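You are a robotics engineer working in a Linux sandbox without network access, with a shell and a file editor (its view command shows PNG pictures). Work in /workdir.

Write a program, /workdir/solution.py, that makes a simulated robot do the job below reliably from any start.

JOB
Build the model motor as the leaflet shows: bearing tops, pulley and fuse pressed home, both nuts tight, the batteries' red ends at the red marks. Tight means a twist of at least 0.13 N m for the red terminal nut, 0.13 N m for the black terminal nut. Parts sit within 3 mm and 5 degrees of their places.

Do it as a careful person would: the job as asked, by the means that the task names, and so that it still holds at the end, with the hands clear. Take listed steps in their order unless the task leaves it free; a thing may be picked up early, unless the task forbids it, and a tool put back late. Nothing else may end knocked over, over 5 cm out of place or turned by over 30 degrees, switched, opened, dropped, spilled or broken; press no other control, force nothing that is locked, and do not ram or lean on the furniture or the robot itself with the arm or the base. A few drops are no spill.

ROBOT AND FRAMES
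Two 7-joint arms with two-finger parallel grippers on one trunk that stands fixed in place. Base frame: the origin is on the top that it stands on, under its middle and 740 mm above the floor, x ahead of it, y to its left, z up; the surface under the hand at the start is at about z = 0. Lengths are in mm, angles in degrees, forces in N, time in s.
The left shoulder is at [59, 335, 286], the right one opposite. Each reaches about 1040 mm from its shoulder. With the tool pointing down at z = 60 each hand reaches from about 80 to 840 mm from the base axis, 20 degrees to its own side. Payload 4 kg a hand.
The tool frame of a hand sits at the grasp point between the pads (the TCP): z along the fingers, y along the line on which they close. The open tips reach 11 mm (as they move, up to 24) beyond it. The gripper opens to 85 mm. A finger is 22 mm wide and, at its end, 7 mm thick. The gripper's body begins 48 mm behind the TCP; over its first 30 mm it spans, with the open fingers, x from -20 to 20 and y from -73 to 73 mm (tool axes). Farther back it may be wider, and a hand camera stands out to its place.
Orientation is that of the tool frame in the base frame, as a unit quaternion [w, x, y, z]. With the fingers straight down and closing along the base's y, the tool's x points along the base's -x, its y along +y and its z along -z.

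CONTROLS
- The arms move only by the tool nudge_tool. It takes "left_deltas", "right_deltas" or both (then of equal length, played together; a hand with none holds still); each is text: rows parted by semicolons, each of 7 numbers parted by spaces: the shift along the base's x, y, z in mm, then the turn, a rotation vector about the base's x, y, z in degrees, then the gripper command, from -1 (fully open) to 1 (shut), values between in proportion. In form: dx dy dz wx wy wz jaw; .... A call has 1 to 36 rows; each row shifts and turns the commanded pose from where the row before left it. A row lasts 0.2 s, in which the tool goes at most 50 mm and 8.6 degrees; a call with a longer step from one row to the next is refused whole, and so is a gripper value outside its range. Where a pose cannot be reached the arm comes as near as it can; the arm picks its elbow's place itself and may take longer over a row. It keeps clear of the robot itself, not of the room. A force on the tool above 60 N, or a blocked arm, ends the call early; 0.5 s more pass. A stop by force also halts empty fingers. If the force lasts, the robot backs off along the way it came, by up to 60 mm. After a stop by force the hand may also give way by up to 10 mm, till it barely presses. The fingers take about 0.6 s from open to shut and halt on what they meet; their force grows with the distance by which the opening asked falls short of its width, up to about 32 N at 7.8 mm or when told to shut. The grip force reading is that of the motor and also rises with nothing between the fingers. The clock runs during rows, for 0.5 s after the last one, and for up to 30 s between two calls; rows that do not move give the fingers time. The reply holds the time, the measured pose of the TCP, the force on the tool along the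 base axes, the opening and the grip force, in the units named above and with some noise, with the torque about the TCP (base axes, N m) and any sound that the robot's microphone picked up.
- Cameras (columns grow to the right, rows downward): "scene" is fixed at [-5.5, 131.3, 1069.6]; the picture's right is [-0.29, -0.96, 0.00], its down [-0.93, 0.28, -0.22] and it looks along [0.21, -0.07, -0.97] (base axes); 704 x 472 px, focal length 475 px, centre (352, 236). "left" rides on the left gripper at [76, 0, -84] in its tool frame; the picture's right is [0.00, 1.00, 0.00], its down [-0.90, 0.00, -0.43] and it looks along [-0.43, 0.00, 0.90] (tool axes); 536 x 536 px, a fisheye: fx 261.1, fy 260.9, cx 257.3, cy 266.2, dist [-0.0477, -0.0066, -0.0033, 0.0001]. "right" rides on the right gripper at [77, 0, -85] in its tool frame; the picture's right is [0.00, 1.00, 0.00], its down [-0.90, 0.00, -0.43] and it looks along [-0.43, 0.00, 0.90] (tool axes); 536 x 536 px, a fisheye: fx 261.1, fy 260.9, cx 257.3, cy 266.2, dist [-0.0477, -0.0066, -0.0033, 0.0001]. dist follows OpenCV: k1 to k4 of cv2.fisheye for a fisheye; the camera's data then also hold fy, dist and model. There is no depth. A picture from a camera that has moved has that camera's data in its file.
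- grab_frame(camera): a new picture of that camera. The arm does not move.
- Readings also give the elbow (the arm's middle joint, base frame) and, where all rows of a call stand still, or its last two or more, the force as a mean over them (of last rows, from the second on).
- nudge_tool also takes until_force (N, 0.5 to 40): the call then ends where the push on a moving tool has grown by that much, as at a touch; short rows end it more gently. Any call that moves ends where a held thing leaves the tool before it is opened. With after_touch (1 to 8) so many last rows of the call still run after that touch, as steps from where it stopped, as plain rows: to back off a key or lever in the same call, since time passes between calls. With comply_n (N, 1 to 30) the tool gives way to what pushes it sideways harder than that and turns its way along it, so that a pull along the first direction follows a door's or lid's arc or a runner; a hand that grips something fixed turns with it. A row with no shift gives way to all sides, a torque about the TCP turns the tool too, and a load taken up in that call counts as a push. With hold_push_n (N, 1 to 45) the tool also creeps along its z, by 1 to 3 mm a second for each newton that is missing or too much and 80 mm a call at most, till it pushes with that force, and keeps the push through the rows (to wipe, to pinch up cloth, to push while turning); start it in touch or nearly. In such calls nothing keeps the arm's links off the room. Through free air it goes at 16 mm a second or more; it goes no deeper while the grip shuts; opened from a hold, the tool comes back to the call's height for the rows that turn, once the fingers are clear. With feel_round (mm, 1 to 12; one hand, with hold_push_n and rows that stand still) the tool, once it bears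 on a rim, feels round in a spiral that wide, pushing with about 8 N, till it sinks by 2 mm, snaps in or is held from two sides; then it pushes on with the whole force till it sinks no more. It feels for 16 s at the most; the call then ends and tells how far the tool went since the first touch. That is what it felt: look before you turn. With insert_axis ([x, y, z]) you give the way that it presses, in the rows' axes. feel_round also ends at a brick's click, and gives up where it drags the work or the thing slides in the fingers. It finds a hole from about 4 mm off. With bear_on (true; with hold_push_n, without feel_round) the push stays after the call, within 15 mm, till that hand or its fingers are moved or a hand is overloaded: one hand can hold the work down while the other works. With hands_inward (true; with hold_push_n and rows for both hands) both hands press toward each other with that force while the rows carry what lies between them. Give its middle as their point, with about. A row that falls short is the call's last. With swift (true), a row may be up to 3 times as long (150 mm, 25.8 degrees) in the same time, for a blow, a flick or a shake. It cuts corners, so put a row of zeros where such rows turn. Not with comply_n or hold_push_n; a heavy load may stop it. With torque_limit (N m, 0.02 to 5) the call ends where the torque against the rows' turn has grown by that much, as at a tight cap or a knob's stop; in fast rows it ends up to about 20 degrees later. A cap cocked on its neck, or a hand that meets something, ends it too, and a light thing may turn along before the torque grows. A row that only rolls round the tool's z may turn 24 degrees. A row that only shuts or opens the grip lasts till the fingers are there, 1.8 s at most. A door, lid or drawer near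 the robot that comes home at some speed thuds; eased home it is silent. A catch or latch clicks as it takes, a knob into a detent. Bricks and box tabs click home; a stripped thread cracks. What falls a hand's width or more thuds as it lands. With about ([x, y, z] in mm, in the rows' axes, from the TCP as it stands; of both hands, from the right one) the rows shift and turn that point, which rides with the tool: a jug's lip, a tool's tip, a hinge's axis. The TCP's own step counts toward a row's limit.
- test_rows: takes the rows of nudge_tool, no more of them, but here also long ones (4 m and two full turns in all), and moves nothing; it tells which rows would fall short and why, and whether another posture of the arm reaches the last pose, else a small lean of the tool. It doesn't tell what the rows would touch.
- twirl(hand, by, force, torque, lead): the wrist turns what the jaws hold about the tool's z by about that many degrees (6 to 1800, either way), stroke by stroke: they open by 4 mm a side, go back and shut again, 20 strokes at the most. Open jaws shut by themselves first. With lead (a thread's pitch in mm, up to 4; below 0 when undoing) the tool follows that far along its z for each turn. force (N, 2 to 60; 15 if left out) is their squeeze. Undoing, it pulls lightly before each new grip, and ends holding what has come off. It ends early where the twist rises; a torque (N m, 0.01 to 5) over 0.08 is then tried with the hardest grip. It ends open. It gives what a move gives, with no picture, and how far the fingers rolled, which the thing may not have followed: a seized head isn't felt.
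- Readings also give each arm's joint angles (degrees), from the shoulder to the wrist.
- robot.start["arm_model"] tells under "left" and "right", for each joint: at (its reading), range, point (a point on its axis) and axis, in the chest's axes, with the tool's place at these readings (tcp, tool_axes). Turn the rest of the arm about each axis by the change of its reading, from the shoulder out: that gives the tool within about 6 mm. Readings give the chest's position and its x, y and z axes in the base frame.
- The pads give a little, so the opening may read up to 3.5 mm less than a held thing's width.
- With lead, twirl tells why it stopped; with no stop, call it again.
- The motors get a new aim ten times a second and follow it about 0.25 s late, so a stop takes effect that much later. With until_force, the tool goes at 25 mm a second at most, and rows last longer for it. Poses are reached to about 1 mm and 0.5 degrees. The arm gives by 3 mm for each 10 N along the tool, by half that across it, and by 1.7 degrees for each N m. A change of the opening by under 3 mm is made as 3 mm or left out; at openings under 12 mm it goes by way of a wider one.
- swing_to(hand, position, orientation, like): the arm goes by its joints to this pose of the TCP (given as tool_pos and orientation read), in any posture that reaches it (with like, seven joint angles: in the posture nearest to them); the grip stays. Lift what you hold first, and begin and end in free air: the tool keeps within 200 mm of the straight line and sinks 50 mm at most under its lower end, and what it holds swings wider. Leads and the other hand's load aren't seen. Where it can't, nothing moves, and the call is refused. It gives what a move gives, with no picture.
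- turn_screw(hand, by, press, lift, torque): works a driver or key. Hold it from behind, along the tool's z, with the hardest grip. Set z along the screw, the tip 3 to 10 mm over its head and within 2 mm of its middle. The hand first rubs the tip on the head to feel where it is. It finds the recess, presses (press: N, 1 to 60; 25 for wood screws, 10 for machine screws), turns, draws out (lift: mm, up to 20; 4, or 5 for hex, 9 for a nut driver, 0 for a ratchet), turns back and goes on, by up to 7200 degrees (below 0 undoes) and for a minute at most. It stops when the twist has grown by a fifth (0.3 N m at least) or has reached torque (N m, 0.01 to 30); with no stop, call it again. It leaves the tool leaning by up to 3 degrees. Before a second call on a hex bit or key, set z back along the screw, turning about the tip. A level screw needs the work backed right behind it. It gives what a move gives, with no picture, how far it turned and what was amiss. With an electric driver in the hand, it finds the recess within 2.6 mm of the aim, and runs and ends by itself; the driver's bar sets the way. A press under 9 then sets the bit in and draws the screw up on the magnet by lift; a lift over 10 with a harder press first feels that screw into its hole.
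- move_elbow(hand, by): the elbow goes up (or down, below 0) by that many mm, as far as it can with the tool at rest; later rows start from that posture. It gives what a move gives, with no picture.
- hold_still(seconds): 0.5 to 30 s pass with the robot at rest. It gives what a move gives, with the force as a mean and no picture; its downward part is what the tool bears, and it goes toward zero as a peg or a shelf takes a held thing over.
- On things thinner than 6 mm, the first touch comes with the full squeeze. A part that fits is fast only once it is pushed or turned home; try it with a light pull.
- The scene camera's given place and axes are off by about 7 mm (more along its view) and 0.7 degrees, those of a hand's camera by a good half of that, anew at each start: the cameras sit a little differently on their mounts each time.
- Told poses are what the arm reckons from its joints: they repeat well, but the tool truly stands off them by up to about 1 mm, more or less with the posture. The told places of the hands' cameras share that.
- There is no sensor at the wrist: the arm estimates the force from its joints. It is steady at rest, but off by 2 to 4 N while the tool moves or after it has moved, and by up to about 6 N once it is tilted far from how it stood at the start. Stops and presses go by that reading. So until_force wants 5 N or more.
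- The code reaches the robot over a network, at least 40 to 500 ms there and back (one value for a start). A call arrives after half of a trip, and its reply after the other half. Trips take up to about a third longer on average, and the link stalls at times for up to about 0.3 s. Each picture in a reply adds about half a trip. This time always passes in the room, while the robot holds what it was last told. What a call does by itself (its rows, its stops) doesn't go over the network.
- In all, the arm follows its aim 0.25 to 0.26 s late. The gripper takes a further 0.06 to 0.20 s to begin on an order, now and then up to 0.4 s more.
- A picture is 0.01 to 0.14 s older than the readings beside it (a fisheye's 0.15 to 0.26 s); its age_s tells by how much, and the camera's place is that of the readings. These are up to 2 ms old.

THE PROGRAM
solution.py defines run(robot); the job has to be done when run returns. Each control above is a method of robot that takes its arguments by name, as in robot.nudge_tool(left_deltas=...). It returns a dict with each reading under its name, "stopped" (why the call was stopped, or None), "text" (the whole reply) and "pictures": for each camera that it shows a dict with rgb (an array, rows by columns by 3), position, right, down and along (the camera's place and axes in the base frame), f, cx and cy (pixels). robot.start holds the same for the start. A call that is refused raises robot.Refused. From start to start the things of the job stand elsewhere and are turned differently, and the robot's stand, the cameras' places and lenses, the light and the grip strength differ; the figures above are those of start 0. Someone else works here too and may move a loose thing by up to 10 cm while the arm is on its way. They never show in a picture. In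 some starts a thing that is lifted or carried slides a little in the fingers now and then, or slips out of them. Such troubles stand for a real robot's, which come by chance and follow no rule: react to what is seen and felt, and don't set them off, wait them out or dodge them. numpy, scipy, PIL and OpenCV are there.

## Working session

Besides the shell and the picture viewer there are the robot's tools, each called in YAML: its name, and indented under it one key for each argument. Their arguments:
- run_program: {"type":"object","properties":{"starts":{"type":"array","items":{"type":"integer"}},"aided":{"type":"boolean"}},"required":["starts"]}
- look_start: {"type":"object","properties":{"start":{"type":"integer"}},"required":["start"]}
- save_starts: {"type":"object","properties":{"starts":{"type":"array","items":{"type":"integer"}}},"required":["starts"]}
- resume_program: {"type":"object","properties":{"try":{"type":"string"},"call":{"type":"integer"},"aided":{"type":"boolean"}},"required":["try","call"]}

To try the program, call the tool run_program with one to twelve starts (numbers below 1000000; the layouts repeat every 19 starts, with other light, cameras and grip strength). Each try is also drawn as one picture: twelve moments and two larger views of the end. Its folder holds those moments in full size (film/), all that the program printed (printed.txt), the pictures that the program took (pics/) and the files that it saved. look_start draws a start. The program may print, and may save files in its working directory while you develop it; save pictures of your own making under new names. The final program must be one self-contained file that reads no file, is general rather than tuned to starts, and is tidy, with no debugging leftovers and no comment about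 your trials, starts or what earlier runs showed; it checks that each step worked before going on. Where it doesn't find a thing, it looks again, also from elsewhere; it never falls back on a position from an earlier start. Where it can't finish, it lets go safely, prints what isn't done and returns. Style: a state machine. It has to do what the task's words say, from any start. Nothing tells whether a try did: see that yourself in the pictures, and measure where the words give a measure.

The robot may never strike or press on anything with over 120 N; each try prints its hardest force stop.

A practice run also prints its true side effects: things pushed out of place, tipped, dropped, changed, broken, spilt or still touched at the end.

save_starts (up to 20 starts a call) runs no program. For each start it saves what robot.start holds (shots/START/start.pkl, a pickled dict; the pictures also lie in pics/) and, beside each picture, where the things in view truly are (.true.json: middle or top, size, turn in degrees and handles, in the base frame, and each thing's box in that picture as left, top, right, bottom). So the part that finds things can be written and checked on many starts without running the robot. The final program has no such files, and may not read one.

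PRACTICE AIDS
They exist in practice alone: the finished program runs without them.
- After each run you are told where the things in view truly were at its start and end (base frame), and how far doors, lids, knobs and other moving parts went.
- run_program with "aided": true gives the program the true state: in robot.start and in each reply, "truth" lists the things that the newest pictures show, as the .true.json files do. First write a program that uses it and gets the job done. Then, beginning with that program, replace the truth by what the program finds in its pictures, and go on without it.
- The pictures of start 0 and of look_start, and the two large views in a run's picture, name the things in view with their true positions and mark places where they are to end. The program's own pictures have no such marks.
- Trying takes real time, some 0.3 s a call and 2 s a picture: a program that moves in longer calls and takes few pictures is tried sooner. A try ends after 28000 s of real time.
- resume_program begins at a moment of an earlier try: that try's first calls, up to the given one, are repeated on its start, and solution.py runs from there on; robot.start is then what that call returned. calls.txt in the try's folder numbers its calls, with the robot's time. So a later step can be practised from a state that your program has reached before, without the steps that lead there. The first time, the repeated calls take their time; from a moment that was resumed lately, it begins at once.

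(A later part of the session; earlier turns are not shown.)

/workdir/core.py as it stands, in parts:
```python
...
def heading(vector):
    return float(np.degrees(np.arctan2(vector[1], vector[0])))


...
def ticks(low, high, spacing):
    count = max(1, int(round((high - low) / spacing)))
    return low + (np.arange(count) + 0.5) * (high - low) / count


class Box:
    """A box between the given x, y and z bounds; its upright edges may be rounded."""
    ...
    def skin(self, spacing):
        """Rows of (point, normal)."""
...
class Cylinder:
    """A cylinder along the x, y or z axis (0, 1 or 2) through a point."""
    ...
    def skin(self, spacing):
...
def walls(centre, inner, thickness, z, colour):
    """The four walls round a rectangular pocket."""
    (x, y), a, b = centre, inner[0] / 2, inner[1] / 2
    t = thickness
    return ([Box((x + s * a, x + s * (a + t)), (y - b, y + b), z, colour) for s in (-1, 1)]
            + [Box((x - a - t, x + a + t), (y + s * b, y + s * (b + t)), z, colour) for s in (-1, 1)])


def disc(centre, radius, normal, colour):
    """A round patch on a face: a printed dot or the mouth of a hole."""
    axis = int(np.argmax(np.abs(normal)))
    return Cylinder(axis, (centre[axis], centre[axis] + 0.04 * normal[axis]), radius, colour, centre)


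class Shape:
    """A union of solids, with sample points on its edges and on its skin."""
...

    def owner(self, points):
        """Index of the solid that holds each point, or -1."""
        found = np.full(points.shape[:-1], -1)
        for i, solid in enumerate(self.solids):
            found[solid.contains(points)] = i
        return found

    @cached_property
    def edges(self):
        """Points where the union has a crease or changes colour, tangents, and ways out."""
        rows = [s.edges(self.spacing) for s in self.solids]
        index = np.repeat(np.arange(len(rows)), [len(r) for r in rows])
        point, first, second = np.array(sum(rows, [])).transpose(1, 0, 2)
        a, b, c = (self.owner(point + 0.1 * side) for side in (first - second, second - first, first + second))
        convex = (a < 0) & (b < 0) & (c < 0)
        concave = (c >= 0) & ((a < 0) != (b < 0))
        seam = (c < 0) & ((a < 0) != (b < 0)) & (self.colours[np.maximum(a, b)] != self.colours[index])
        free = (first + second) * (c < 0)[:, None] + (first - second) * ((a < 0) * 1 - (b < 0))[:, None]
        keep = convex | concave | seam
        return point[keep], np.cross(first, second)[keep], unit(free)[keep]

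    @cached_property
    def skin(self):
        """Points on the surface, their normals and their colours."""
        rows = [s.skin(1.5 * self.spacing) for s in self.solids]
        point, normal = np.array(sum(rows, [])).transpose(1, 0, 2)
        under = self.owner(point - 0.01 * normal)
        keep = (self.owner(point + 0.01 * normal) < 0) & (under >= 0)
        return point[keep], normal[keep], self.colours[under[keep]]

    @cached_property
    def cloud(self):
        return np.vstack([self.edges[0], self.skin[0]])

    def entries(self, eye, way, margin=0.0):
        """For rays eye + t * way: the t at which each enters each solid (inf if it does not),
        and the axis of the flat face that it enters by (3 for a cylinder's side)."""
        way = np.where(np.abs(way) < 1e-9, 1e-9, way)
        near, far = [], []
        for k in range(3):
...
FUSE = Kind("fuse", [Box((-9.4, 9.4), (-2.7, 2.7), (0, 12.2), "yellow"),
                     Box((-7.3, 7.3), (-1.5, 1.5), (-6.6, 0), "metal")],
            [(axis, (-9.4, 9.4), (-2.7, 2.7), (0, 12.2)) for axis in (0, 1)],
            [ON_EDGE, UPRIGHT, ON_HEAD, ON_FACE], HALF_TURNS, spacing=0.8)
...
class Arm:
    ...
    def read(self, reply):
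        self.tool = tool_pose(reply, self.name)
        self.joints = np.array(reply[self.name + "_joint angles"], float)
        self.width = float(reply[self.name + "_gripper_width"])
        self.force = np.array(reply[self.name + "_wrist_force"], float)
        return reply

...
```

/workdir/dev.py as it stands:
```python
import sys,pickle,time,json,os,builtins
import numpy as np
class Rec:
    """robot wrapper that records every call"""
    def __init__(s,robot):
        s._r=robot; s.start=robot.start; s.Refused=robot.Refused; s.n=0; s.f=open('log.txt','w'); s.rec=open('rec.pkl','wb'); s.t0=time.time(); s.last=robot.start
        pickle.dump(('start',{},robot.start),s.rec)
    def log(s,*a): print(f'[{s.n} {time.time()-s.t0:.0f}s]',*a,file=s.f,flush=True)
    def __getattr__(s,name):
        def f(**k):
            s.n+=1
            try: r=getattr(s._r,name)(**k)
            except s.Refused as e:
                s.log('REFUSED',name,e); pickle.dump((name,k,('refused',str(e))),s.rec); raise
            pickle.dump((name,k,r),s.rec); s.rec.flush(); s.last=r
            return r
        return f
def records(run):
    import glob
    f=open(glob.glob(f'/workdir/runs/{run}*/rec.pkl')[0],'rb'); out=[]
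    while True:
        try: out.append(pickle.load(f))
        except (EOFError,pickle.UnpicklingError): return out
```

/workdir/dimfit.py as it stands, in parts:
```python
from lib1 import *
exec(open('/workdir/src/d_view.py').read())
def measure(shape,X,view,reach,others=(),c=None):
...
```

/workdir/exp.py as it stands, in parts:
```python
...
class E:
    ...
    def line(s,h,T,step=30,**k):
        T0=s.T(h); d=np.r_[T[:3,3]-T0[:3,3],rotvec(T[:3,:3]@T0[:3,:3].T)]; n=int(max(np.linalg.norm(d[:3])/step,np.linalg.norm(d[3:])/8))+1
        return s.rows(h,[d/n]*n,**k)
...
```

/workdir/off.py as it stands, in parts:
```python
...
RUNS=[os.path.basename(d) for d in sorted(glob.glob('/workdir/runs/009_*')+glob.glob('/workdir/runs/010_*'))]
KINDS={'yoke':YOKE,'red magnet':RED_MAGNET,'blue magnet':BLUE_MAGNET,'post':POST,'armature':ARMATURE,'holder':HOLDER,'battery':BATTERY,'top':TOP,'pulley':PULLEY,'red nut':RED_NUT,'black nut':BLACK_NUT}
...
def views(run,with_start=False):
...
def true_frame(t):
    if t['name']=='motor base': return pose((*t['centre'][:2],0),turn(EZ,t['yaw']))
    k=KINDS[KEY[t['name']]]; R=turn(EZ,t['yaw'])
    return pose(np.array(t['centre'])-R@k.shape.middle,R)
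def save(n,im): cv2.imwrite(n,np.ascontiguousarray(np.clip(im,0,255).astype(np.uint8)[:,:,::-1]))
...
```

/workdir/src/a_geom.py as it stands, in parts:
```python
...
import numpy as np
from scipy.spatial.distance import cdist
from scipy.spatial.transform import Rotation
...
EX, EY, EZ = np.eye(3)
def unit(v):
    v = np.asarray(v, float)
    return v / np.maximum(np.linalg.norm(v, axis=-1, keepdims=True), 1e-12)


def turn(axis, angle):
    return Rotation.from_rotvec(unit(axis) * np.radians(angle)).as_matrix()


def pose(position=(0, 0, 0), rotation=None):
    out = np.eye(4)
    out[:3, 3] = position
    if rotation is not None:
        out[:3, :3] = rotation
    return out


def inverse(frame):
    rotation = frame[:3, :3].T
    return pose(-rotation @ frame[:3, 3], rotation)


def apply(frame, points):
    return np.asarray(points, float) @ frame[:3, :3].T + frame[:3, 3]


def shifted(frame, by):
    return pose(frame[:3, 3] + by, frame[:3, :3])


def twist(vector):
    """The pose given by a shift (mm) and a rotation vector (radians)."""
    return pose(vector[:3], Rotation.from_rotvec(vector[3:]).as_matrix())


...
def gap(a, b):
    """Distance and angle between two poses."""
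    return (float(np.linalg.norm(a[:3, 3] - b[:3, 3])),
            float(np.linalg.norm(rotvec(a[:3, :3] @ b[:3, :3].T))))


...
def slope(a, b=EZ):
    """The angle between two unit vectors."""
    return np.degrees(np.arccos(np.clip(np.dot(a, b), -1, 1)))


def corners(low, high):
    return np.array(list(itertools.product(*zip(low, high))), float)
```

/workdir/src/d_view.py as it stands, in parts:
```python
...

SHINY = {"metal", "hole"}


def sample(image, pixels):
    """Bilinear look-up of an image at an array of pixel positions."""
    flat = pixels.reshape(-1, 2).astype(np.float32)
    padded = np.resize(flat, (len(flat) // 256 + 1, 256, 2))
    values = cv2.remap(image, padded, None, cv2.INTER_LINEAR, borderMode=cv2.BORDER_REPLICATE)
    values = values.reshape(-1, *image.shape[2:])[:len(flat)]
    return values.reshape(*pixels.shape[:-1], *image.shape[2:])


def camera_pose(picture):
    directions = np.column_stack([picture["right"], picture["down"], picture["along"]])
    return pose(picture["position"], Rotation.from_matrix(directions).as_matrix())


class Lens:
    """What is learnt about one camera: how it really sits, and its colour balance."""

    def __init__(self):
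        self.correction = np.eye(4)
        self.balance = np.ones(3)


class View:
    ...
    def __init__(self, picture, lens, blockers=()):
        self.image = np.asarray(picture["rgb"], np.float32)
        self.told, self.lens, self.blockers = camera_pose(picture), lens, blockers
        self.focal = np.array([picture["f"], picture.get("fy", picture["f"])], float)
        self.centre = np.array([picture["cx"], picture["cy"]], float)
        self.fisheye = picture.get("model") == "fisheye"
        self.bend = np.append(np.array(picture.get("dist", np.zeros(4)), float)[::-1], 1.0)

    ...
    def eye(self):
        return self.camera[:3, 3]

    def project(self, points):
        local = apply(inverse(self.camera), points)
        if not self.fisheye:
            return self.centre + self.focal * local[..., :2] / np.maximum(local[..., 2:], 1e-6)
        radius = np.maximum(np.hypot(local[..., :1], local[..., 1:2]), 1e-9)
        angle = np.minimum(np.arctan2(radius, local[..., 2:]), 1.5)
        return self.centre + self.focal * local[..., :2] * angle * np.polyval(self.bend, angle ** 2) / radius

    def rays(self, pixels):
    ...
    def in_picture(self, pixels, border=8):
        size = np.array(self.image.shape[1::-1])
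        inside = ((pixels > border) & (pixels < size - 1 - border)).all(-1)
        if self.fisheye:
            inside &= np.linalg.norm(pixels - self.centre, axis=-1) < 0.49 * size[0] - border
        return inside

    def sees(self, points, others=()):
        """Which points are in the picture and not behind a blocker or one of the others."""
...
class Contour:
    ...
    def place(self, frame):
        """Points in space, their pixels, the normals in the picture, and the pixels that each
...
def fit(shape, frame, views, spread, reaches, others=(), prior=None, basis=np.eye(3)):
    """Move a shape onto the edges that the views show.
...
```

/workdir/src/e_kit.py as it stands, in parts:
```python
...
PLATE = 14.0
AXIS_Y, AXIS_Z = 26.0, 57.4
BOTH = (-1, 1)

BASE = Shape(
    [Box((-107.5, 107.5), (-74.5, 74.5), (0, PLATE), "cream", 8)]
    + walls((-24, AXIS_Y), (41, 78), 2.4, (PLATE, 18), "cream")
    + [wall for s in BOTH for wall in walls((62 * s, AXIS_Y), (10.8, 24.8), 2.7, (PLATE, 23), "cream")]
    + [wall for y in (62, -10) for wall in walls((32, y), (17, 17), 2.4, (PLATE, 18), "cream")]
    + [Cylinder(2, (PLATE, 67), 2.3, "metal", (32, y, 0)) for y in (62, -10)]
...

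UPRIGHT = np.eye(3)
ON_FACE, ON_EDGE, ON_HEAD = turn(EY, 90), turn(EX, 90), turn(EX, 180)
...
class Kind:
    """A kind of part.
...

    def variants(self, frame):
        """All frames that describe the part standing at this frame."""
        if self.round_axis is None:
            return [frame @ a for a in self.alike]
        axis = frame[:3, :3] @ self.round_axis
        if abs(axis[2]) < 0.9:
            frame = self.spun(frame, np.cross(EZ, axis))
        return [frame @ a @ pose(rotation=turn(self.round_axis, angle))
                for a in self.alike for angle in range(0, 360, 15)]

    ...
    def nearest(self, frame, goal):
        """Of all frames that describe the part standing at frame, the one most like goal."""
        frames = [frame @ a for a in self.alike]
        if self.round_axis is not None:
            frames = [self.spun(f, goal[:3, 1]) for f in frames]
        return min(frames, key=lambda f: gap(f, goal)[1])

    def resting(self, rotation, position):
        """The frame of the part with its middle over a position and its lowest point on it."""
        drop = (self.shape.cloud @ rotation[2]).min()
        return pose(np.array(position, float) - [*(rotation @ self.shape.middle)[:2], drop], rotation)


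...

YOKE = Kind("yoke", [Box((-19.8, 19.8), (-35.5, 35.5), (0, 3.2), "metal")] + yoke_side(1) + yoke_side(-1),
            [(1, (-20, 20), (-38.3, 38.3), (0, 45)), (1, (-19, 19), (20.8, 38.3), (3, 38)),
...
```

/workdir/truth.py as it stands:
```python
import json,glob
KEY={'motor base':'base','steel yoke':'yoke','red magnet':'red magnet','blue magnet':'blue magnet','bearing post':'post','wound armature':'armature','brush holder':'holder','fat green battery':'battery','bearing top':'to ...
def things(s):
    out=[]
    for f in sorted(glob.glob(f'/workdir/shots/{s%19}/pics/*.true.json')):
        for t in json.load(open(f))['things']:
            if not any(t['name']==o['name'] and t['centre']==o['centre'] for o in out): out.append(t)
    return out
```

View /workdir/tmp/a.jpg

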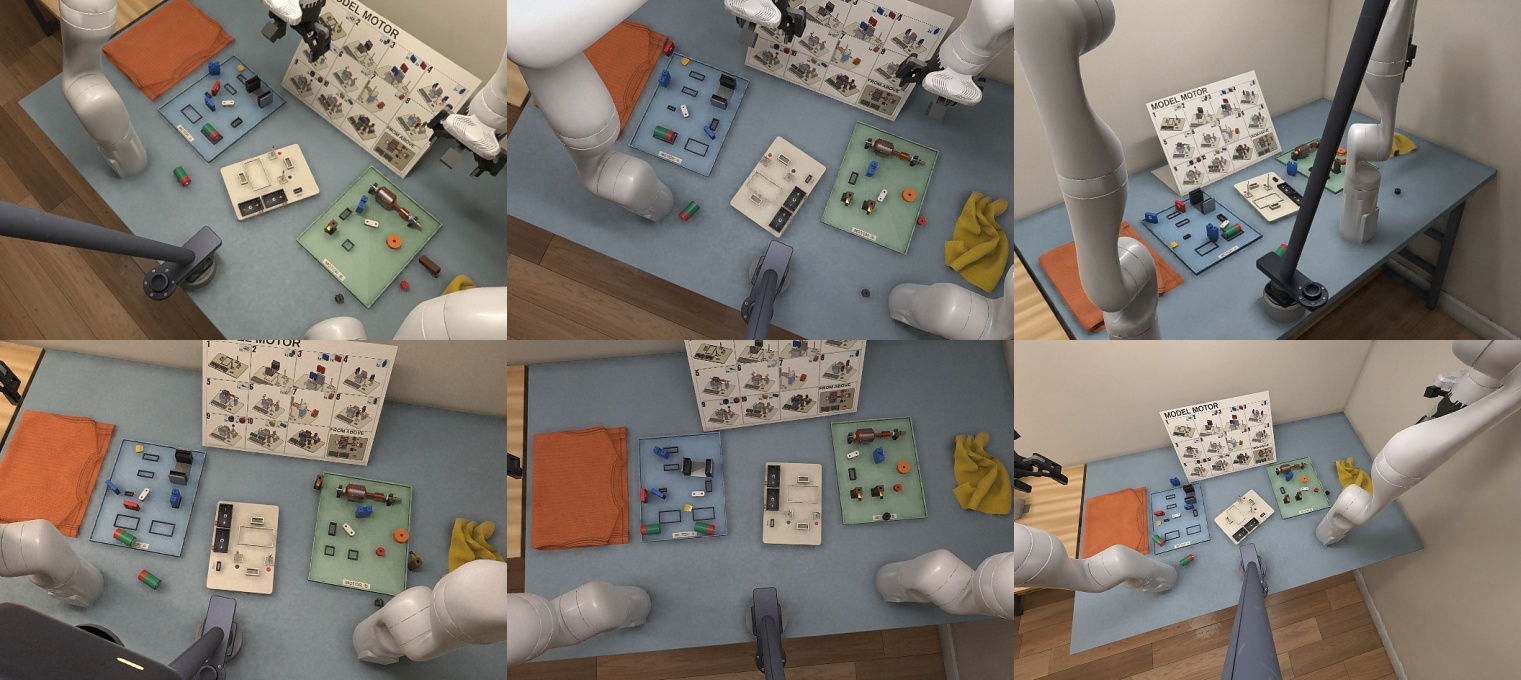

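```bash
cd /workdir && python - <<'EOF'
import re
s=open('src/e_kit.py').read()
old=s[s.index('BASE = Shape('):s.index('UPRIGHT = np.eye(3)')]
s=s.replace(old,'')
new='''BASE = Kind(
    "base",
    [Box((-107.5, 107.5), (-74.5, 74.5), (0, PLATE), "cream", 8)]
    + walls((-24, AXIS_Y), (41, 78), 2.4, (PLATE, 18), "cream")
    + [wall for s in BOTH for wall in walls((62 * s, AXIS_Y), (10.8, 24.8), 2.7, (PLATE, 23), "cream")]
    + [wall for y in (62, -10) for wall in walls((32, y), (17, 17), 2.4, (PLATE, 18), "cream")]
    + [Cylinder(2, (PLATE, 67), 2.3, "metal", (32, y, 0)) for y in (62, -10)]
    + [wall for x in (-68, -6) for wall in walls((x, -52), (52.4, 28), 2.4, (PLATE, 22.6), "dark")]
    + [Box((x - 26.2, x + 26.2), (-66, -38), (PLATE, PLATE + 0.3), "dark") for x in (-68, -6)]
    + walls((56, -52), (15.6, 4.2), 2.5, (PLATE, 21.7), "dark")
    + [disc((52, 62, PLATE), 4.8, EZ, "red"), disc((52, -10, PLATE), 4.8, EZ, "dark")],
    [], [UPRIGHT], spacing=2.5)
'''
s=s.replace('YOKE = Kind("yoke"',new+'YOKE = Kind("yoke"')
s=s.replace('''    def variants(self, frame):''','''    @cached_property
    def colour(self):
        """The colour by which the part is first spotted."""
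        names, counts = np.unique(self.shape.skin[2], return_counts=True)
        return max((n for n in names if n in COLOURS), key=lambda n: counts[names == n][0])

    @cached_property
    def lies(self):
        """Frames, over the origin, for all the different ways in which the part may lie."""
        step = min(np.degrees(3 * self.shape.spacing / self.shape.radius), 10)
        frames = []
        for rest in self.rests:
            first = self.resting(rest, (0, 0, 0))
            turned = pose(rotation=turn(EZ, 90)) @ first, pose(rotation=turn(EZ, 180)) @ first
            span = next((a for a, f in zip((1, 180), turned) if gap(self.nearest(f, first), first)[1] < 1), 360)
            frames += [pose(rotation=turn(EZ, yaw)) @ first for yaw in ticks(0, span, step)]
        return frames

    def variants(self, frame):''')
s=s.replace('"navy"','"blue"')
open('src/e_kit.py','w').write(s)
s=open('src/d_view.py').read()
s=s.replace('''SHINY = {"metal", "hole"}
''','''SHINY = {"metal", "hole"}

# Bounds of hue (degrees), saturation and brightness (as a share of the picture's usual one).
COLOURS = {
    "red": ((-20, 13), (0.35, 2), (0.15, 9)),
    "sleeve": ((-10, 25), (0.35, 2), (0.15, 9)),
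    "copper": ((8, 35), (0.42, 2), (0.15, 9)),
    "orange": ((14, 40), (0.38, 2), (0.5, 9)),
    "brown": ((5, 50), (0.18, 0.65), (0, 1.1)),
    "yellow": ((38, 62), (0.45, 2), (0.4, 9)),
    "green": ((128, 175), (0.28, 2), (0.1, 9)),
    "blue": ((210, 245), (0.42, 2), (0.1, 9)),
    "cream": ((15, 70), (0.04, 0.33), (0.85, 9)),
    "white": ((-60, 300), (-1, 0.15), (1.1, 9)),
    "dark": ((-60, 300), (-1, 0.4), (0, 0.5)),
}
''')
s=s.replace('''    def project(self, points):''','''    @cached_property
    def tones(self):
        """Hue, saturation and relative brightness of each pixel."""
        hue, saturation, value = cv2.split(cv2.cvtColor(self.image + 3, cv2.COLOR_RGB2HSV))
        usual = np.median(value[self.clear > 0.5])
        return (hue + 60) % 360 - 60, saturation, value / usual

    @cached_property
    def clear(self):
        """1 for the pixels that show the room, 0 for those that show the hand or nothing."""
        height, width = self.image.shape[:2]
        pixels = np.dstack(np.meshgrid(np.arange(2, width, 4), np.arange(2, height, 4))).astype(float)
        seen = self.sees(self.eye + 400 * self.rays(pixels.reshape(-1, 2))).reshape(pixels.shape[:2])
        return cv2.resize(cv2.erode(seen.astype(np.float32), np.ones((3, 3))), (width, height))

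    def likeness(self, colour):
        """How much each pixel looks like a material, from 0 to 1; unseen pixels are undecided."""
        if colour not in self.maps:
            like = np.ones_like(self.clear)
            for tone, (low, high), softness in zip(self.tones, COLOURS[colour], (10, 0.12, 0.25)):
                like *= np.clip(np.minimum(tone - low, high - tone) / softness + 0.5, 0, 1)
            self.maps[colour] = like * self.clear + 0.3 * (1 - self.clear)
        return self.maps[colour]

    def project(self, points):''')
s=s.replace('''        self.bend = np.append''','''        self.maps = {}
        self.bend = np.append''')
s=s.replace('''"""What is learnt about one camera: how it really sits, and its colour balance."""''','''"""How a camera really sits, as against what the robot tells."""''').replace('''        self.balance = np.ones(3)
''','')
open('src/d_view.py','w').write(s)
EOF
cat > src/f_search.py <<'EOF'


# ---------------------------------------------------------------------------
# Finding things in pictures
# ---------------------------------------------------------------------------

FLOOR = 3.0
Sighting = namedtuple("Sighting", "score kind frame")


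class Grid:
    """A level grid of square cells between two corners."""

    def __init__(self, low, high, cell):
        self.low, self.cell = np.array(low[:2], float), cell
        self.size = (np.ceil((np.array(high[:2]) - self.low) / cell) + 1).astype(int)
        self.places = self.low + cell * np.indices(self.size).transpose(1, 2, 0)

    def points(self, z):
        return np.dstack([self.places, np.full(self.size, float(z))])

    def cells(self, points):
        return tuple(np.clip(np.round((points[..., :2] - self.low) / self.cell).astype(int), 0, self.size - 1).T)

    def mosaic(self, views, z, layer):
        """The mean over the views of layer(view), nearer views counting more, and its weight."""
        points, total, weights = self.points(z), 0.0, 1e-9
        for view in views:
            pixels = view.project(points)
            weight = (sample(view.clear, pixels) * view.in_picture(pixels)
                      * (300 / np.linalg.norm(points - view.eye, axis=2)) ** 6)
            total, weights = total + weight * sample(layer(view), pixels), weights + weight
        return total / weights, weights


def spots(kind, views, low, high, count):
    """The places between two corners where a patch of the kind's colour and size shows best."""
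    size = np.sqrt((kind.shape.high - kind.shape.low).prod() ** (2 / 3) * np.mean(kind.shape.skin[2] == kind.colour))
    grid = Grid(low, high, max(size / 8, 3))
    like, _ = grid.mosaic(views, FLOOR + min(kind.shape.high - kind.shape.low) / 2, lambda v: v.likeness(kind.colour))
    sigma = 0.4 * size / grid.cell
    blob = cv2.GaussianBlur(like, None, sigma) - cv2.GaussianBlur(like, None, 2.5 * sigma)
    peaks = (blob > 0.05) & (blob >= cv2.dilate(blob, np.ones((5, 5))))
    return grid.places[peaks][np.argsort(-blob[peaks])[:count]]


def best_views(views, point, radius, count):
    """The nearest views that show the surroundings of a point, each from another side if possible."""
    around = point + radius * np.array([EX, -EX, EY, -EY, 0 * EZ])
    options = [(np.linalg.norm(v.eye - point) * (1 + 1.5 * np.mean(~v.sees(around))), v)
               for v in views if v.sees(around).sum() >= 3]
    chosen = []
    while options and len(chosen) < count:
        def cost(option):
            apart = min((slope(unit(option[1].eye - point), unit(v.eye - point)) for v in chosen), default=25)
            return option[0] * (1.5 - min(apart, 25) / 50)
        best = min(options, key=cost)
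        options.remove(best)
        if not chosen or best[0] < 2 * np.linalg.norm(chosen[0].eye - point):
            chosen.append(best[1])
    return chosen


class Stencil:
    """Scores poses of a part near a point: its colours should show inside its outline, not round it."""

    def __init__(self, kind, views, point, play):
        self.kind, self.views, self.height = kind, views, point[2]
        cell = 1.9 * kind.shape.spacing
        reach = int(np.ceil(play / cell))
        extent = 2 * kind.shape.radius + (reach + 5) * cell
        self.grid = Grid(point - extent, point + extent, cell)
        self.shifts = np.indices((2 * reach + 1,) * 2).reshape(2, -1).T - reach
        self.names = [name for name in COLOURS if name in kind.shape.colours]
        self.labels = np.array([self.names.index(c) + 1 if c in COLOURS else -1 for c in kind.shape.skin[2]])
        self.layers = []
        for view in views:
            pixels = view.project(self.grid.points(self.height))
            layers = [sample(view.likeness(name), pixels) for name in [kind.colour] + self.names]
            self.layers.append(np.array(layers).ravel())

    def scores(self, frame):
        """The score for each shift of a frame."""
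        points, total = apply(frame, self.kind.shape.skin[0]), 0.0
        offsets = self.shifts @ (self.grid.size[1], 1)
        for view, layers in zip(self.views, self.layers):
            way = points - view.eye
            order = np.argsort(-np.einsum("nk,nk->n", way, way))
            drawn = np.zeros(self.grid.size, np.int16)
            drawn[self.grid.cells((view.eye + way * (self.height - view.eye[2]) / way[:, 2:])[order])] = self.labels[order]
            inside = np.flatnonzero(drawn > 0)
            ring = np.flatnonzero((cv2.dilate((drawn != 0).astype(np.uint8), np.ones((5, 5))) > 0) & (drawn == 0))
            inside = inside + drawn.ravel()[inside].astype(int) * drawn.size
            if len(inside):
                total = total + (layers.take(inside + offsets[:, None], mode="clip").mean(1)
                                 - layers.take(ring + offsets[:, None], mode="clip").mean(1))
        return total / len(self.views) + np.zeros(len(offsets))

    def best(self, frame):
        scores = self.scores(frame)
        shift = self.shifts[scores.argmax()] * self.grid.cell
        return Sighting(float(scores.max()), self.kind, shifted(frame, (*shift, 0)))


def guesses(kind, views, place, count):
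    """The best few clearly different poses of a part that lies near a place."""
    point = np.array([*place[:2], FLOOR + min(kind.shape.high - kind.shape.low) / 2])
    stencil = Stencil(kind, views, point, 6 + 0.25 * kind.shape.radius)
    found = sorted((stencil.best(shifted(lie, (*place[:2], FLOOR))) for lie in kind.lies), key=lambda s: -s.score)
    kept = []
    for guess in found:
        if len(kept) < count and guess.score > 0.7 * found[0].score and all(
                gap(kind.nearest(guess.frame, k.frame), k.frame)[1] > 25 for k in kept):
            kept.append(guess)
    return kept


def reaches(views, point, doubt):
    """Search widths in pixels for a fit that starts up to doubt mm off."""
    first = max(doubt * view.focal[0] / np.linalg.norm(view.eye - point) for view in views)
    return np.geomspace(np.clip(first, 2.5, 12), 1.5, 4)


def locate_base(view, near):
    """The base's pose as one picture alone shows it, when it stands about at a frame."""
    start = Stencil(BASE, [view], apply(near, (0, 0, PLATE)), 10).best(near).frame
    for doubt, spread in ((7, (8, 8, 3, 1, 1, 4)), (2, (8, 8, 8, 3, 3, 3))):
        found = fit(BASE.shape, start, [view], spread, reaches([view], near[:3, 3], doubt))
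        start = found.frame
    return found


def calibrate(lens, views, near):
    """Find how a camera sits from views of the base from several sides; gives the base's pose.

    The lens is left as it was, and None is given, if the views do not agree."""
    fits = [(view, locate_base(view, near)) for view in views]
    seen = [(view.told, inverse(view.camera) @ found.frame) for view, found in fits if found.support > 0.5]
    marks = corners((-80, -60, PLATE), (80, 60, PLATE))[::2]

    def misses(x):
        base = apply(near @ twist(x[6:]), marks)
        return np.array([apply(told @ twist(x[:6]) @ relative, marks) - base for told, relative in seen])

    def residuals(x):
        base = near @ twist(x[6:])
        return np.r_[misses(x).ravel(), x[:3] / 20, x[3:6] * 30, base[2, 3], 300 * base[:2, 2]]

    if len(seen) < 4:
        return None
    solution = least_squares(residuals, np.zeros(12), loss="soft_l1", f_scale=0.4).x
    if np.median(np.abs(misses(solution))) > 0.5:
        return None
    lens.correction = twist(solution[:6])
    return near @ twist(solution[6:])
EOF
sed -i 's/^from scipy.spatial.distance import cdist/from scipy.optimize import least_squares\nfrom scipy.spatial.distance import cdist/' src/a_geom.py
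cat > tmp/cal.py <<'EOF'
from off import *
HE={}
for run in RUNS:
    V=[v for v in views(run,True)]; s=int(run.split('start')[1]); T=true_frame(things(s)[0]); t0=time.time()
    S=V[:3]; out=[]
    for p in spots(BASE,S,(50,-450),(480,350),4):
        vs=best_views(S,np.array([*p,14]),80,2)
        if vs: out+=guesses(BASE,vs,p,2)
    out.sort(key=lambda g:-g.score); g=out[0]
    print(run,[round(o.score,2) for o in out[:4]],np.round(gap(g.frame,T)),f'{time.time()-t0:.1f}s',end=' ')
    if run.startswith('010'):
        for cam in('left','right'):
            vs=[v for v in V if v.name==cam][-5:]
            B=calibrate(vs[0].lens,vs,g.frame)
            if B is None: print(cam,'failed',[round(locate_base(v,g.frame).support,2) for v in vs],end=' '); continue
            HE[run,cam]=vs[0].lens.correction; HE[run,cam,'base']=B
            fs=[locate_base(v,B) for v in vs]
            print('|',cam,np.round(B[:3,3]-T[:3,3],1),'sup',round(min(f.support for f in fs),2),'dev',round(max(gap(f.frame,B)[0] for f in fs),2),end=' ')
    print(f'{time.time()-t0:.1f}s')
pickle.dump(HE,open('tmp/he.pkl','wb'))
EOF
./py tmp/cal.py
```

```text
009_start0 [0.63, 0.46, 0.16, 0.12] [3. 0.] 0.6s 0.6s
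009_start3 [0.47] [4. 2.] 0.3s 0.3s
009_start6 [0.69, 0.52, 0.35, 0.34] [3. 0.] 0.9s 0.9s
009_start9 [0.74, 0.56, 0.17, 0.15] [6. 1.] 0.7s 0.7s
010_start19 [0.65, 0.49, 0.29, 0.28] [5. 0.] 0.8s | left [-0.1  0.5 -0. ] sup 0.71 dev 0.33 | right [-0.7  1.4 -0. ] sup 0.77 dev 0.41 2.7s
010_start20 [0.64, 0.46] [4. 0.] 0.5s | left [ 0.5 -0.1  0.7] sup 0.74 dev 0.21 | right [ 0.5 -0.3  1.2] sup 0.77 dev 0.4 2.7s
010_start21 [0.42, 0.17, 0.15] [10.  1.] 1.0s | left [-0.1  0.1  0.2] sup 0.72 dev 0.46 | right [-1.   0.6  0.2] sup 0.73 dev 0.58 3.5s
010_start22 [0.44, 0.32] [12.  2.] 0.6s | left [-0.7 -0.6 -0. ] sup 0.73 dev 0.5 | right [-0.5 -0.4  0.3] sup 0.67 dev 0.38 2.7s
010_start23 [0.53, 0.51, 0.4, 0.2] [396. 129.] 1.2s left failed [0.0, 0.24, 0.25, 0.06, 0.13] right failed [0.13, 0.0, 0.08, 0.0, 0.13] 2.2s
010_start24 [0.59, 0.43, 0.26, 0.22] [7. 1.] 0.8s | left [-0.6  0.5  1.1] sup 0.75 dev 0.74 | right [-0.2  0.3 -0.1] sup 0.7 dev 0.94 2.9s
010_start26 [0.47, 0.37, 0.36, 0.32] [5. 1.] 0.8s | left [-0.9 -0.6  0.2] sup 0.78 dev 0.29 | right [-0.8 -0.8  0.1] sup 0.78 dev 0.41 2.8s
010_start27 [0.63, 0.46, 0.31, 0.29] [6. 0.] 0.9s | left [ 0.  -0.3  0.3] sup 0.76 dev 0.41 | right [-0.2 -0.5  0.6] sup 0.71 dev 0.25 2.9s
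010_start29 [0.68, 0.52, 0.35, 0.28] [6. 1.] 0.9s | left [0.5 0.1 0.1] sup 0.75 dev 0.5 | right [0.7 0.2 0.1] sup 0.69 dev 0.35 2.9s
010_start30 [0.36, 0.33, 0.12, 0.1] [438.   9.] 0.7s left failed [0.0, 0.0, 0.0, 0.0, 0.12] right failed [0.17, 0.0, 0.09, 0.0, 0.14] 1.7s
010_start31 [0.22, 0.21, 0.18, 0.14] [260. 166.] 1.0s left failed [0.35, 0.27, 0.2, 0.11, 0.19] right failed [0.13, 0.25, 0.0, 0.23, 0.2] 2.2s
010_start32 [0.57, 0.44, 0.44, 0.42] [8. 0.] 1.3s | left [-0.1  0.4  0.5] sup 0.79 dev 0.34 | right [-0.3 -0.1  0.8] sup 0.74 dev 0.56 3.5s
```

```bash
cd /workdir && cat >> src/f_search.py <<'EOF'


def settle(kind, views, frame, doubt, others=()):
    """Fit a lying part that is up to doubt mm off, first as it should rest, then more freely."""
    middle = apply(frame, kind.shape.middle)
    rough = fit(kind.shape, frame, views, (4, 4, 3, 1, 1, 6), reaches(views, middle, doubt), others)
    return fit(kind.shape, rough.frame, views, (2, 2, 2, 4, 4, 4), (2.5, 2, 1.5), others)


def rate(kind, views, found):
    """How well colours and edges together bear out a fitted pose."""
    middle = apply(found.frame, kind.shape.middle)
    return float(np.sqrt(max(Stencil(kind, views, middle, 0).scores(found.frame)[0], 0) * found.support))


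def sightings(kind, views, low, high, count=5):
    """The likely poses of parts of one kind between two corners, the best first."""
    found = []
    for place in spots(kind, views, low, high, count):
        near = best_views(views, np.array([*place, 15.0]), 0.6 * kind.shape.radius, 2)
        for guess in guesses(kind, near, place, 3) if near else []:
            if guess.score > 0.2:
                fitted = settle(kind, near, guess.frame, 3 + 0.03 * kind.shape.radius)
                found.append(Sighting(rate(kind, near, fitted), kind, fitted.frame))
    return sorted(found, key=lambda s: -s.score)
EOF
cat > tmp/cal.py <<'EOF'
from off import *
HE={}
for run in RUNS:
    if not run.startswith('010'): continue
    V=[v for v in views(run,True)]; s=int(run.split('start')[1]); T=true_frame(things(s)[0]); t0=time.time()
    S=V[:6]; out=sightings(BASE,S,(50,-450),(480,350),4); g=out[0]
    print(run,[round(o.score,2) for o in out[:4]],np.round(gap(g.frame,T)),f'{time.time()-t0:.1f}s',end=' ')
    for cam in('left','right'):
        vs=[v for v in V if v.name==cam][-5:]
        B=calibrate(vs[0].lens,vs,pose((*g.frame[:2,3],0),turn(EZ,heading(g.frame[:3,0]))))
        if B is None: print(cam,'failed',[round(locate_base(v,g.frame).support,2) for v in vs],end=' '); continue
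        HE[run,cam]=vs[0].lens.correction; HE[run,cam,'base']=B
    print(f'{time.time()-t0:.1f}s')
pickle.dump(HE,open('tmp/he.pkl','wb'))
EOF
./py tmp/cal.py
cat >> off.py <<'EOF'
def cviews(run):
    HE=pickle.load(open('/workdir/tmp/he.pkl','rb')); V=[v for v in views(run,True) if v.name!='scene']
    for v in V: v.lens.correction=HE[run,v.name]
    return V,HE[run,'left','base']
R10=[r for r in RUNS if r.startswith('010')]
EOF
cat > tmp/det.py <<'EOF'
from off import *
ALL=dict(KINDS,fuse=FUSE)
for run in R10[int(sys.argv[1])::int(sys.argv[2])]:
    V,B=cviews(run); s=int(run.split('start')[1]); t0=time.time(); line=[]
    for key,k in ALL.items():
        T=[t for t in things(s) if KEY.get(t['name'])==key]
        out=sightings(k,V,(30,-650),(540,520),6); txt=''; seen=set(); false=0
        for o in out:
            m=apply(o.frame,k.shape.middle); d=[np.linalg.norm(m[:2]-t['centre'][:2]) for t in T]
            if d and min(d)<14:
                if np.argmin(d) not in seen: seen.add(np.argmin(d)); txt+=f'{o.score:.2f}({min(d):.0f}) '
            elif key=='fuse' and not txt: txt=f'{o.score:.2f} '; fm=m
            elif key!='fuse' or np.linalg.norm(m-fm)>14: false=max(false,o.score)
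        line.append(f'{key}: {txt}'+'MISS '*(len(T)-len(seen))+(f'F{false:.2f}' if false>0.3 else ''))
    print(run,f'{time.time()-t0:.0f}s',' | '.join(line),flush=True)
EOF
./py tmp/det.py 0 2 > tmp/o0 2>&1 & ./py tmp/det.py 1 2 > tmp/o1 2>&1; wait; cat tmp/o0 tmp/o1
```

```text
010_start19 [0.78, 0.43, 0.2, 0.17] [6. 1.] 1.8s 2.9s
010_start20 [0.67, 0.38] [3. 1.] 0.7s 1.8s
010_start21 [0.49, 0.29] [11.  1.] 1.6s 2.7s
010_start22 [0.54, 0.28] [8. 1.] 0.9s 2.0s
010_start23 [0.65, 0.39, 0.23, 0.21] [5. 0.] 1.8s 2.9s
010_start24 [0.56, 0.15, 0.11] [11.  1.] 1.0s 2.1s
010_start26 [0.74, 0.41] [3. 0.] 1.3s 2.3s
010_start27 [0.62, 0.35] [9. 1.] 1.5s 2.6s
010_start29 [0.75, 0.45] [5. 0.] 1.0s 2.1s
010_start19 13s yoke: 0.68(1) F0.53 | red magnet: 0.85(1) F0.43 | blue magnet: 0.76(1) F0.59 | post: 0.81(0) 0.64(1) F0.45 | armature: 0.68(1) F0.35 | holder: 0.85(1) 0.68(3) F0.67 | battery: 0.76(1) 0.69(1) F0.52 | top: 0.69(0) 0.33(1) F0.44 | pulley: 0.76(1) F0.41 | red nut: 0.71(1) F0.64 | black nut: 0.68(2) F0.54 | fuse: 0.77 F0.50
010_start21 13s yoke: MISS F0.53 | red magnet: 0.58(1) F0.51 | blue magnet: 0.63(1) F0.64 | post: 0.71(0) 0.70(0) F0.37 | armature: 0.56(1) F0.33 | holder: 0.75(1) 0.65(1) F0.58 | battery: 0.74(0) 0.63(2)  | top: 0.70(0) MISS F0.44 | pulley: 0.63(1) F0.33 | red nut: 0.53(2) F0.46 | black nut: 0.75(1) F0.52 | fuse: 0.67 F0.43
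Traceback (most recent call last):
  File "/workdir/tmp/det.py", line 4, in <module>
    V,B=cviews(run); s=int(run.split('start')[1]); t0=time.time(); line=[]
        ~~~~~~^^^^^
  File "/workdir/off.py", line 47, in cviews
    for v in V: v.lens.correction=HE[run,v.name]
                                  ~~^^^^^^^^^^^^
KeyError: ('010_start23', 'right')
010_start20 14s yoke: 0.47(13) F0.45 | red magnet: 0.84(1) F0.37 | blue magnet: 0.86(0) F0.58 | post: 0.74(1) 0.72(0) F0.46 | armature: 0.65(0) F0.34 | holder: 0.76(1) 0.60(3) F0.53 | battery: 0.78(1) 0.71(1)  | top: 0.78(1) MISS F0.63 | pulley: 0.78(1) F0.33 | red nut: 0.55(2) F0.49 | black nut: MISS F0.58 | fuse: 0.77 F0.47
010_start22 14s yoke: 0.43(8) F0.60 | red magnet: 0.64(1) F0.45 | blue magnet: 0.78(1) F0.54 | post: 0.78(0) 0.72(1) F0.42 | armature: 0.58(1) F0.34 | holder: 0.76(1) 0.61(2) F0.58 | battery: 0.75(1) 0.70(2)  | top: 0.64(1) MISS F0.46 | pulley: 0.84(1) F0.35 | red nut: 0.61(1) F0.51 | black nut: 0.76(1) F0.54 | fuse: 0.60 F0.32
010_start24 13s yoke: MISS F0.51 | red magnet: 0.78(1) F0.38 | blue magnet: 0.82(1) F0.53 | post: 0.81(1) 0.68(1) F0.53 | armature: 0.61(1) F0.40 | holder: 0.76(1) 0.55(2) F0.61 | battery: 0.71(1) 0.69(1)  | top: 0.77(1) MISS F0.48 | pulley: 0.77(1) F0.38 | red nut: 0.56(1) F0.49 | black nut: 0.69(1) F0.54 | fuse: 0.68 F0.44
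010_start27 13s yoke: MISS F0.41 | red magnet: 0.81(1) F0.49 | blue magnet: 0.77(0) F0.53 | post: 0.74(1) 0.65(0) F0.46 | armature: MISS F0.34 | holder: 0.76(0) 0.63(3) F0.69 | battery: 0.69(0) 0.66(1) F0.45 | top: 0.68(0) 0.62(0) F0.43 | pulley: 0.74(0) F0.42 | red nut: 0.60(1) F0.50 | black nut: MISS F0.49 | fuse: 0.78 F0.51
Traceback (most recent call last):
  File "/workdir/tmp/det.py", line 4, in <module>
    V,B=cviews(run); s=int(run.split('start')[1]); t0=time.time(); line=[]
        ~~~~~~^^^^^
  File "/workdir/off.py", line 47, in cviews
    for v in V: v.lens.correction=HE[run,v.name]
                                  ~~^^^^^^^^^^^^
KeyError: ('010_start30', 'right')Traceback (most recent call last):
  File "/workdir/tmp/cal.py", line 6, in <module>
    S=V[:6]; out=sightings(BASE,S,(50,-450),(480,350),4); g=out[0]
                                                            ~~~^^^
IndexError: list index out of range
```

```bash
cd /workdir && cat > tmp/lk.py <<'EOF'
from off import *
rows=[]
for run,i in (('010_start30',3),('010_start21',3),('010_start27',11),('010_start24',11)):
    v=views(run,True)[i]
    def tri(a,b,c): return np.dstack([v.likeness(x) for x in(a,b,c)])*255
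    rows.append(np.hstack([v.image,tri('cream','white','dark'),tri('red','green','blue'),tri('orange','brown','yellow')]))
save('tmp/a.jpg',cv2.resize(np.vstack(rows),None,fx=.75,fy=.75,interpolation=cv2.INTER_AREA))
EOF
./py tmp/lk.py
```

```text
(no output)
```

View /workdir/tmp/a.jpg

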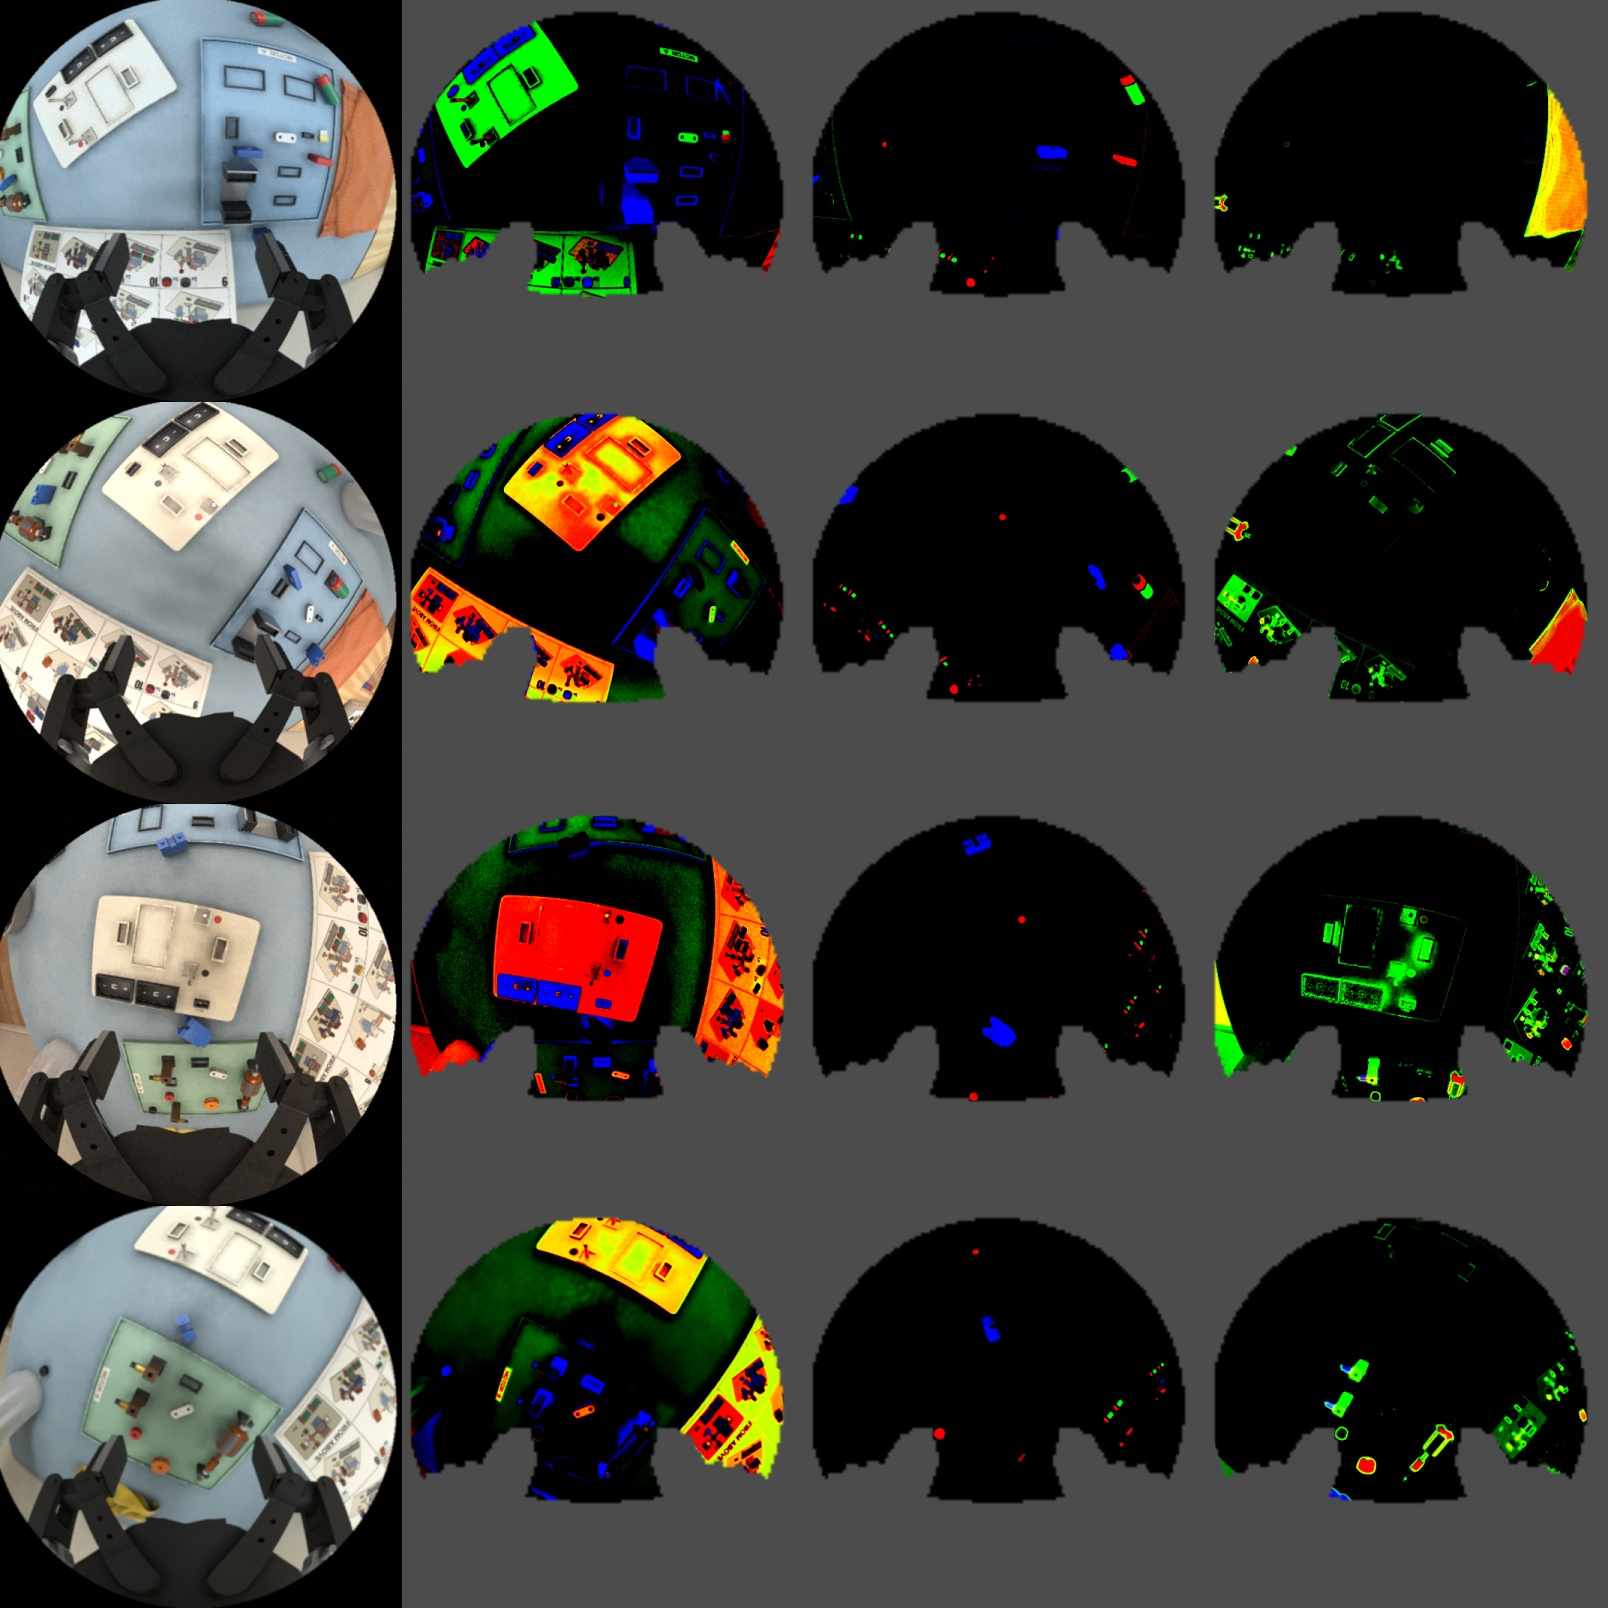

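```bash
cd /workdir && cat > tmp/wb.py <<'EOF'
from off import *
rows=[]
for run in RUNS:
    V=[v for v in views(run,True) if v.name!='scene']; s=int(run.split('start')[1]); T=true_frame(things(s)[0])
    P=apply(T,[(x,y,14) for x in(-95,-85,85,95) for y in (-10,0,10,50,60)])
    r=[]
    for v in V:
        ok=v.sees(P)
        if ok.sum()<10: continue
        c=np.median(sample(v.image,v.project(P[ok])),0); g=v.image[440:500,220:300].mean((0,1))
        m=v.image[v.clear>.5]; w=m.mean(0)
        if c.max()<245: r.append([np.log(x[i]/x[1]) for x in(c,g,w) for i in (0,2)]+[g[1]])
    rows+=r; print(run,np.round(np.mean(r,0),2),np.round(np.std(r,0),2))
R=np.array(rows); print(R.std(0))
for i in (0,1):
    for j in (2,4):
        k=np.polyfit(R[:,j+i],R[:,i],1); print(i,j,k,np.std(R[:,i]-np.polyval(k,R[:,j+i])))
EOF
./py tmp/wb.py
```

```text
009_start0 [ 3.000e-02 -6.000e-02  2.000e-02 -3.000e-02 -3.000e-02  0.000e+00
  2.166e+01] [0.   0.01 0.02 0.02 0.02 0.01 4.58]
009_start3 [ 0.03 -0.08  0.03 -0.04  0.07 -0.05 15.08] [0.   0.   0.02 0.02 0.04 0.01 0.43]
009_start6 [ 6.000e-02 -1.100e-01  8.000e-02 -8.000e-02  1.000e-02 -3.000e-02
  2.793e+01] [0.03 0.02 0.05 0.04 0.03 0.04 6.39]
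009_start9 [ 5.000e-02 -1.000e-01  4.000e-02 -4.000e-02 -2.000e-02 -2.000e-02
  2.579e+01] [0.01 0.   0.01 0.   0.   0.03 2.73]
010_start19 [ 0.06 -0.15  0.05 -0.13  0.   -0.08 25.66] [0.02 0.01 0.02 0.02 0.02 0.01 5.72]
010_start20 [ 5.000e-02 -1.000e-01  2.000e-02 -4.000e-02 -2.000e-02 -1.000e-02
  2.351e+01] [0.02 0.01 0.05 0.04 0.02 0.02 4.81]
010_start21 [ 0.06 -0.13  0.04 -0.09  0.   -0.06 29.49] [0.02 0.02 0.04 0.05 0.01 0.01 5.33]
010_start22 [ 3.000e-02 -8.000e-02 -0.000e+00 -2.000e-02 -4.000e-02 -0.000e+00
  2.498e+01] [0.07 0.04 0.12 0.08 0.06 0.05 4.11]
010_start23 [ 0.03 -0.11 -0.   -0.06 -0.04 -0.03 28.2 ] [0.01 0.01 0.04 0.04 0.01 0.02 5.11]
010_start24 [ 3.000e-02 -1.200e-01 -0.000e+00 -8.000e-02 -3.000e-02 -4.000e-02
  3.879e+01] [0.   0.01 0.02 0.02 0.02 0.02 8.62]
010_start26 [ 6.000e-02 -1.100e-01  4.000e-02 -5.000e-02 -1.000e-02 -3.000e-02
  2.079e+01] [0.   0.   0.02 0.04 0.01 0.01 3.32]
010_start27 [ 9.000e-02 -1.600e-01  1.100e-01 -1.600e-01  3.000e-02 -8.000e-02
  3.545e+01] [0.01 0.01 0.02 0.02 0.01 0.01 2.39]
010_start29 [ 7.000e-02 -1.000e-01  5.000e-02 -4.000e-02 -0.000e+00 -2.000e-02
  2.639e+01] [0.01 0.01 0.04 0.04 0.01 0.01 5.46]
010_start30 [-1.000e-02 -5.000e-02 -4.000e-02 -1.000e-02 -7.000e-02  1.000e-02
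  3.126e+01] [0.03 0.03 0.05 0.04 0.02 0.03 3.4 ]
010_start31 [ 1.00e-02 -9.00e-02  2.00e-02 -7.00e-02 -4.00e-02 -4.00e-02  3.44e+01] [0.   0.   0.   0.02 0.   0.   3.68]
010_start32 [ 6.000e-02 -1.300e-01  5.000e-02 -1.000e-01 -2.000e-02 -6.000e-02
  2.477e+01] [0.01 0.01 0.02 0.03 0.01 0.02 4.71]
[0.03991658 0.0344859  0.06268933 0.05649974 0.03954265 0.03581529
 6.987546  ]
0 2 [0.51427911 0.03152736] 0.023535659328744307
0 4 [0.77761919 0.06098815] 0.025452401565452525
1 2 [ 0.41834716 -0.0770137 ] 0.025111614708451697
1 4 [ 0.76959285 -0.08097806] 0.020725543454337313
```

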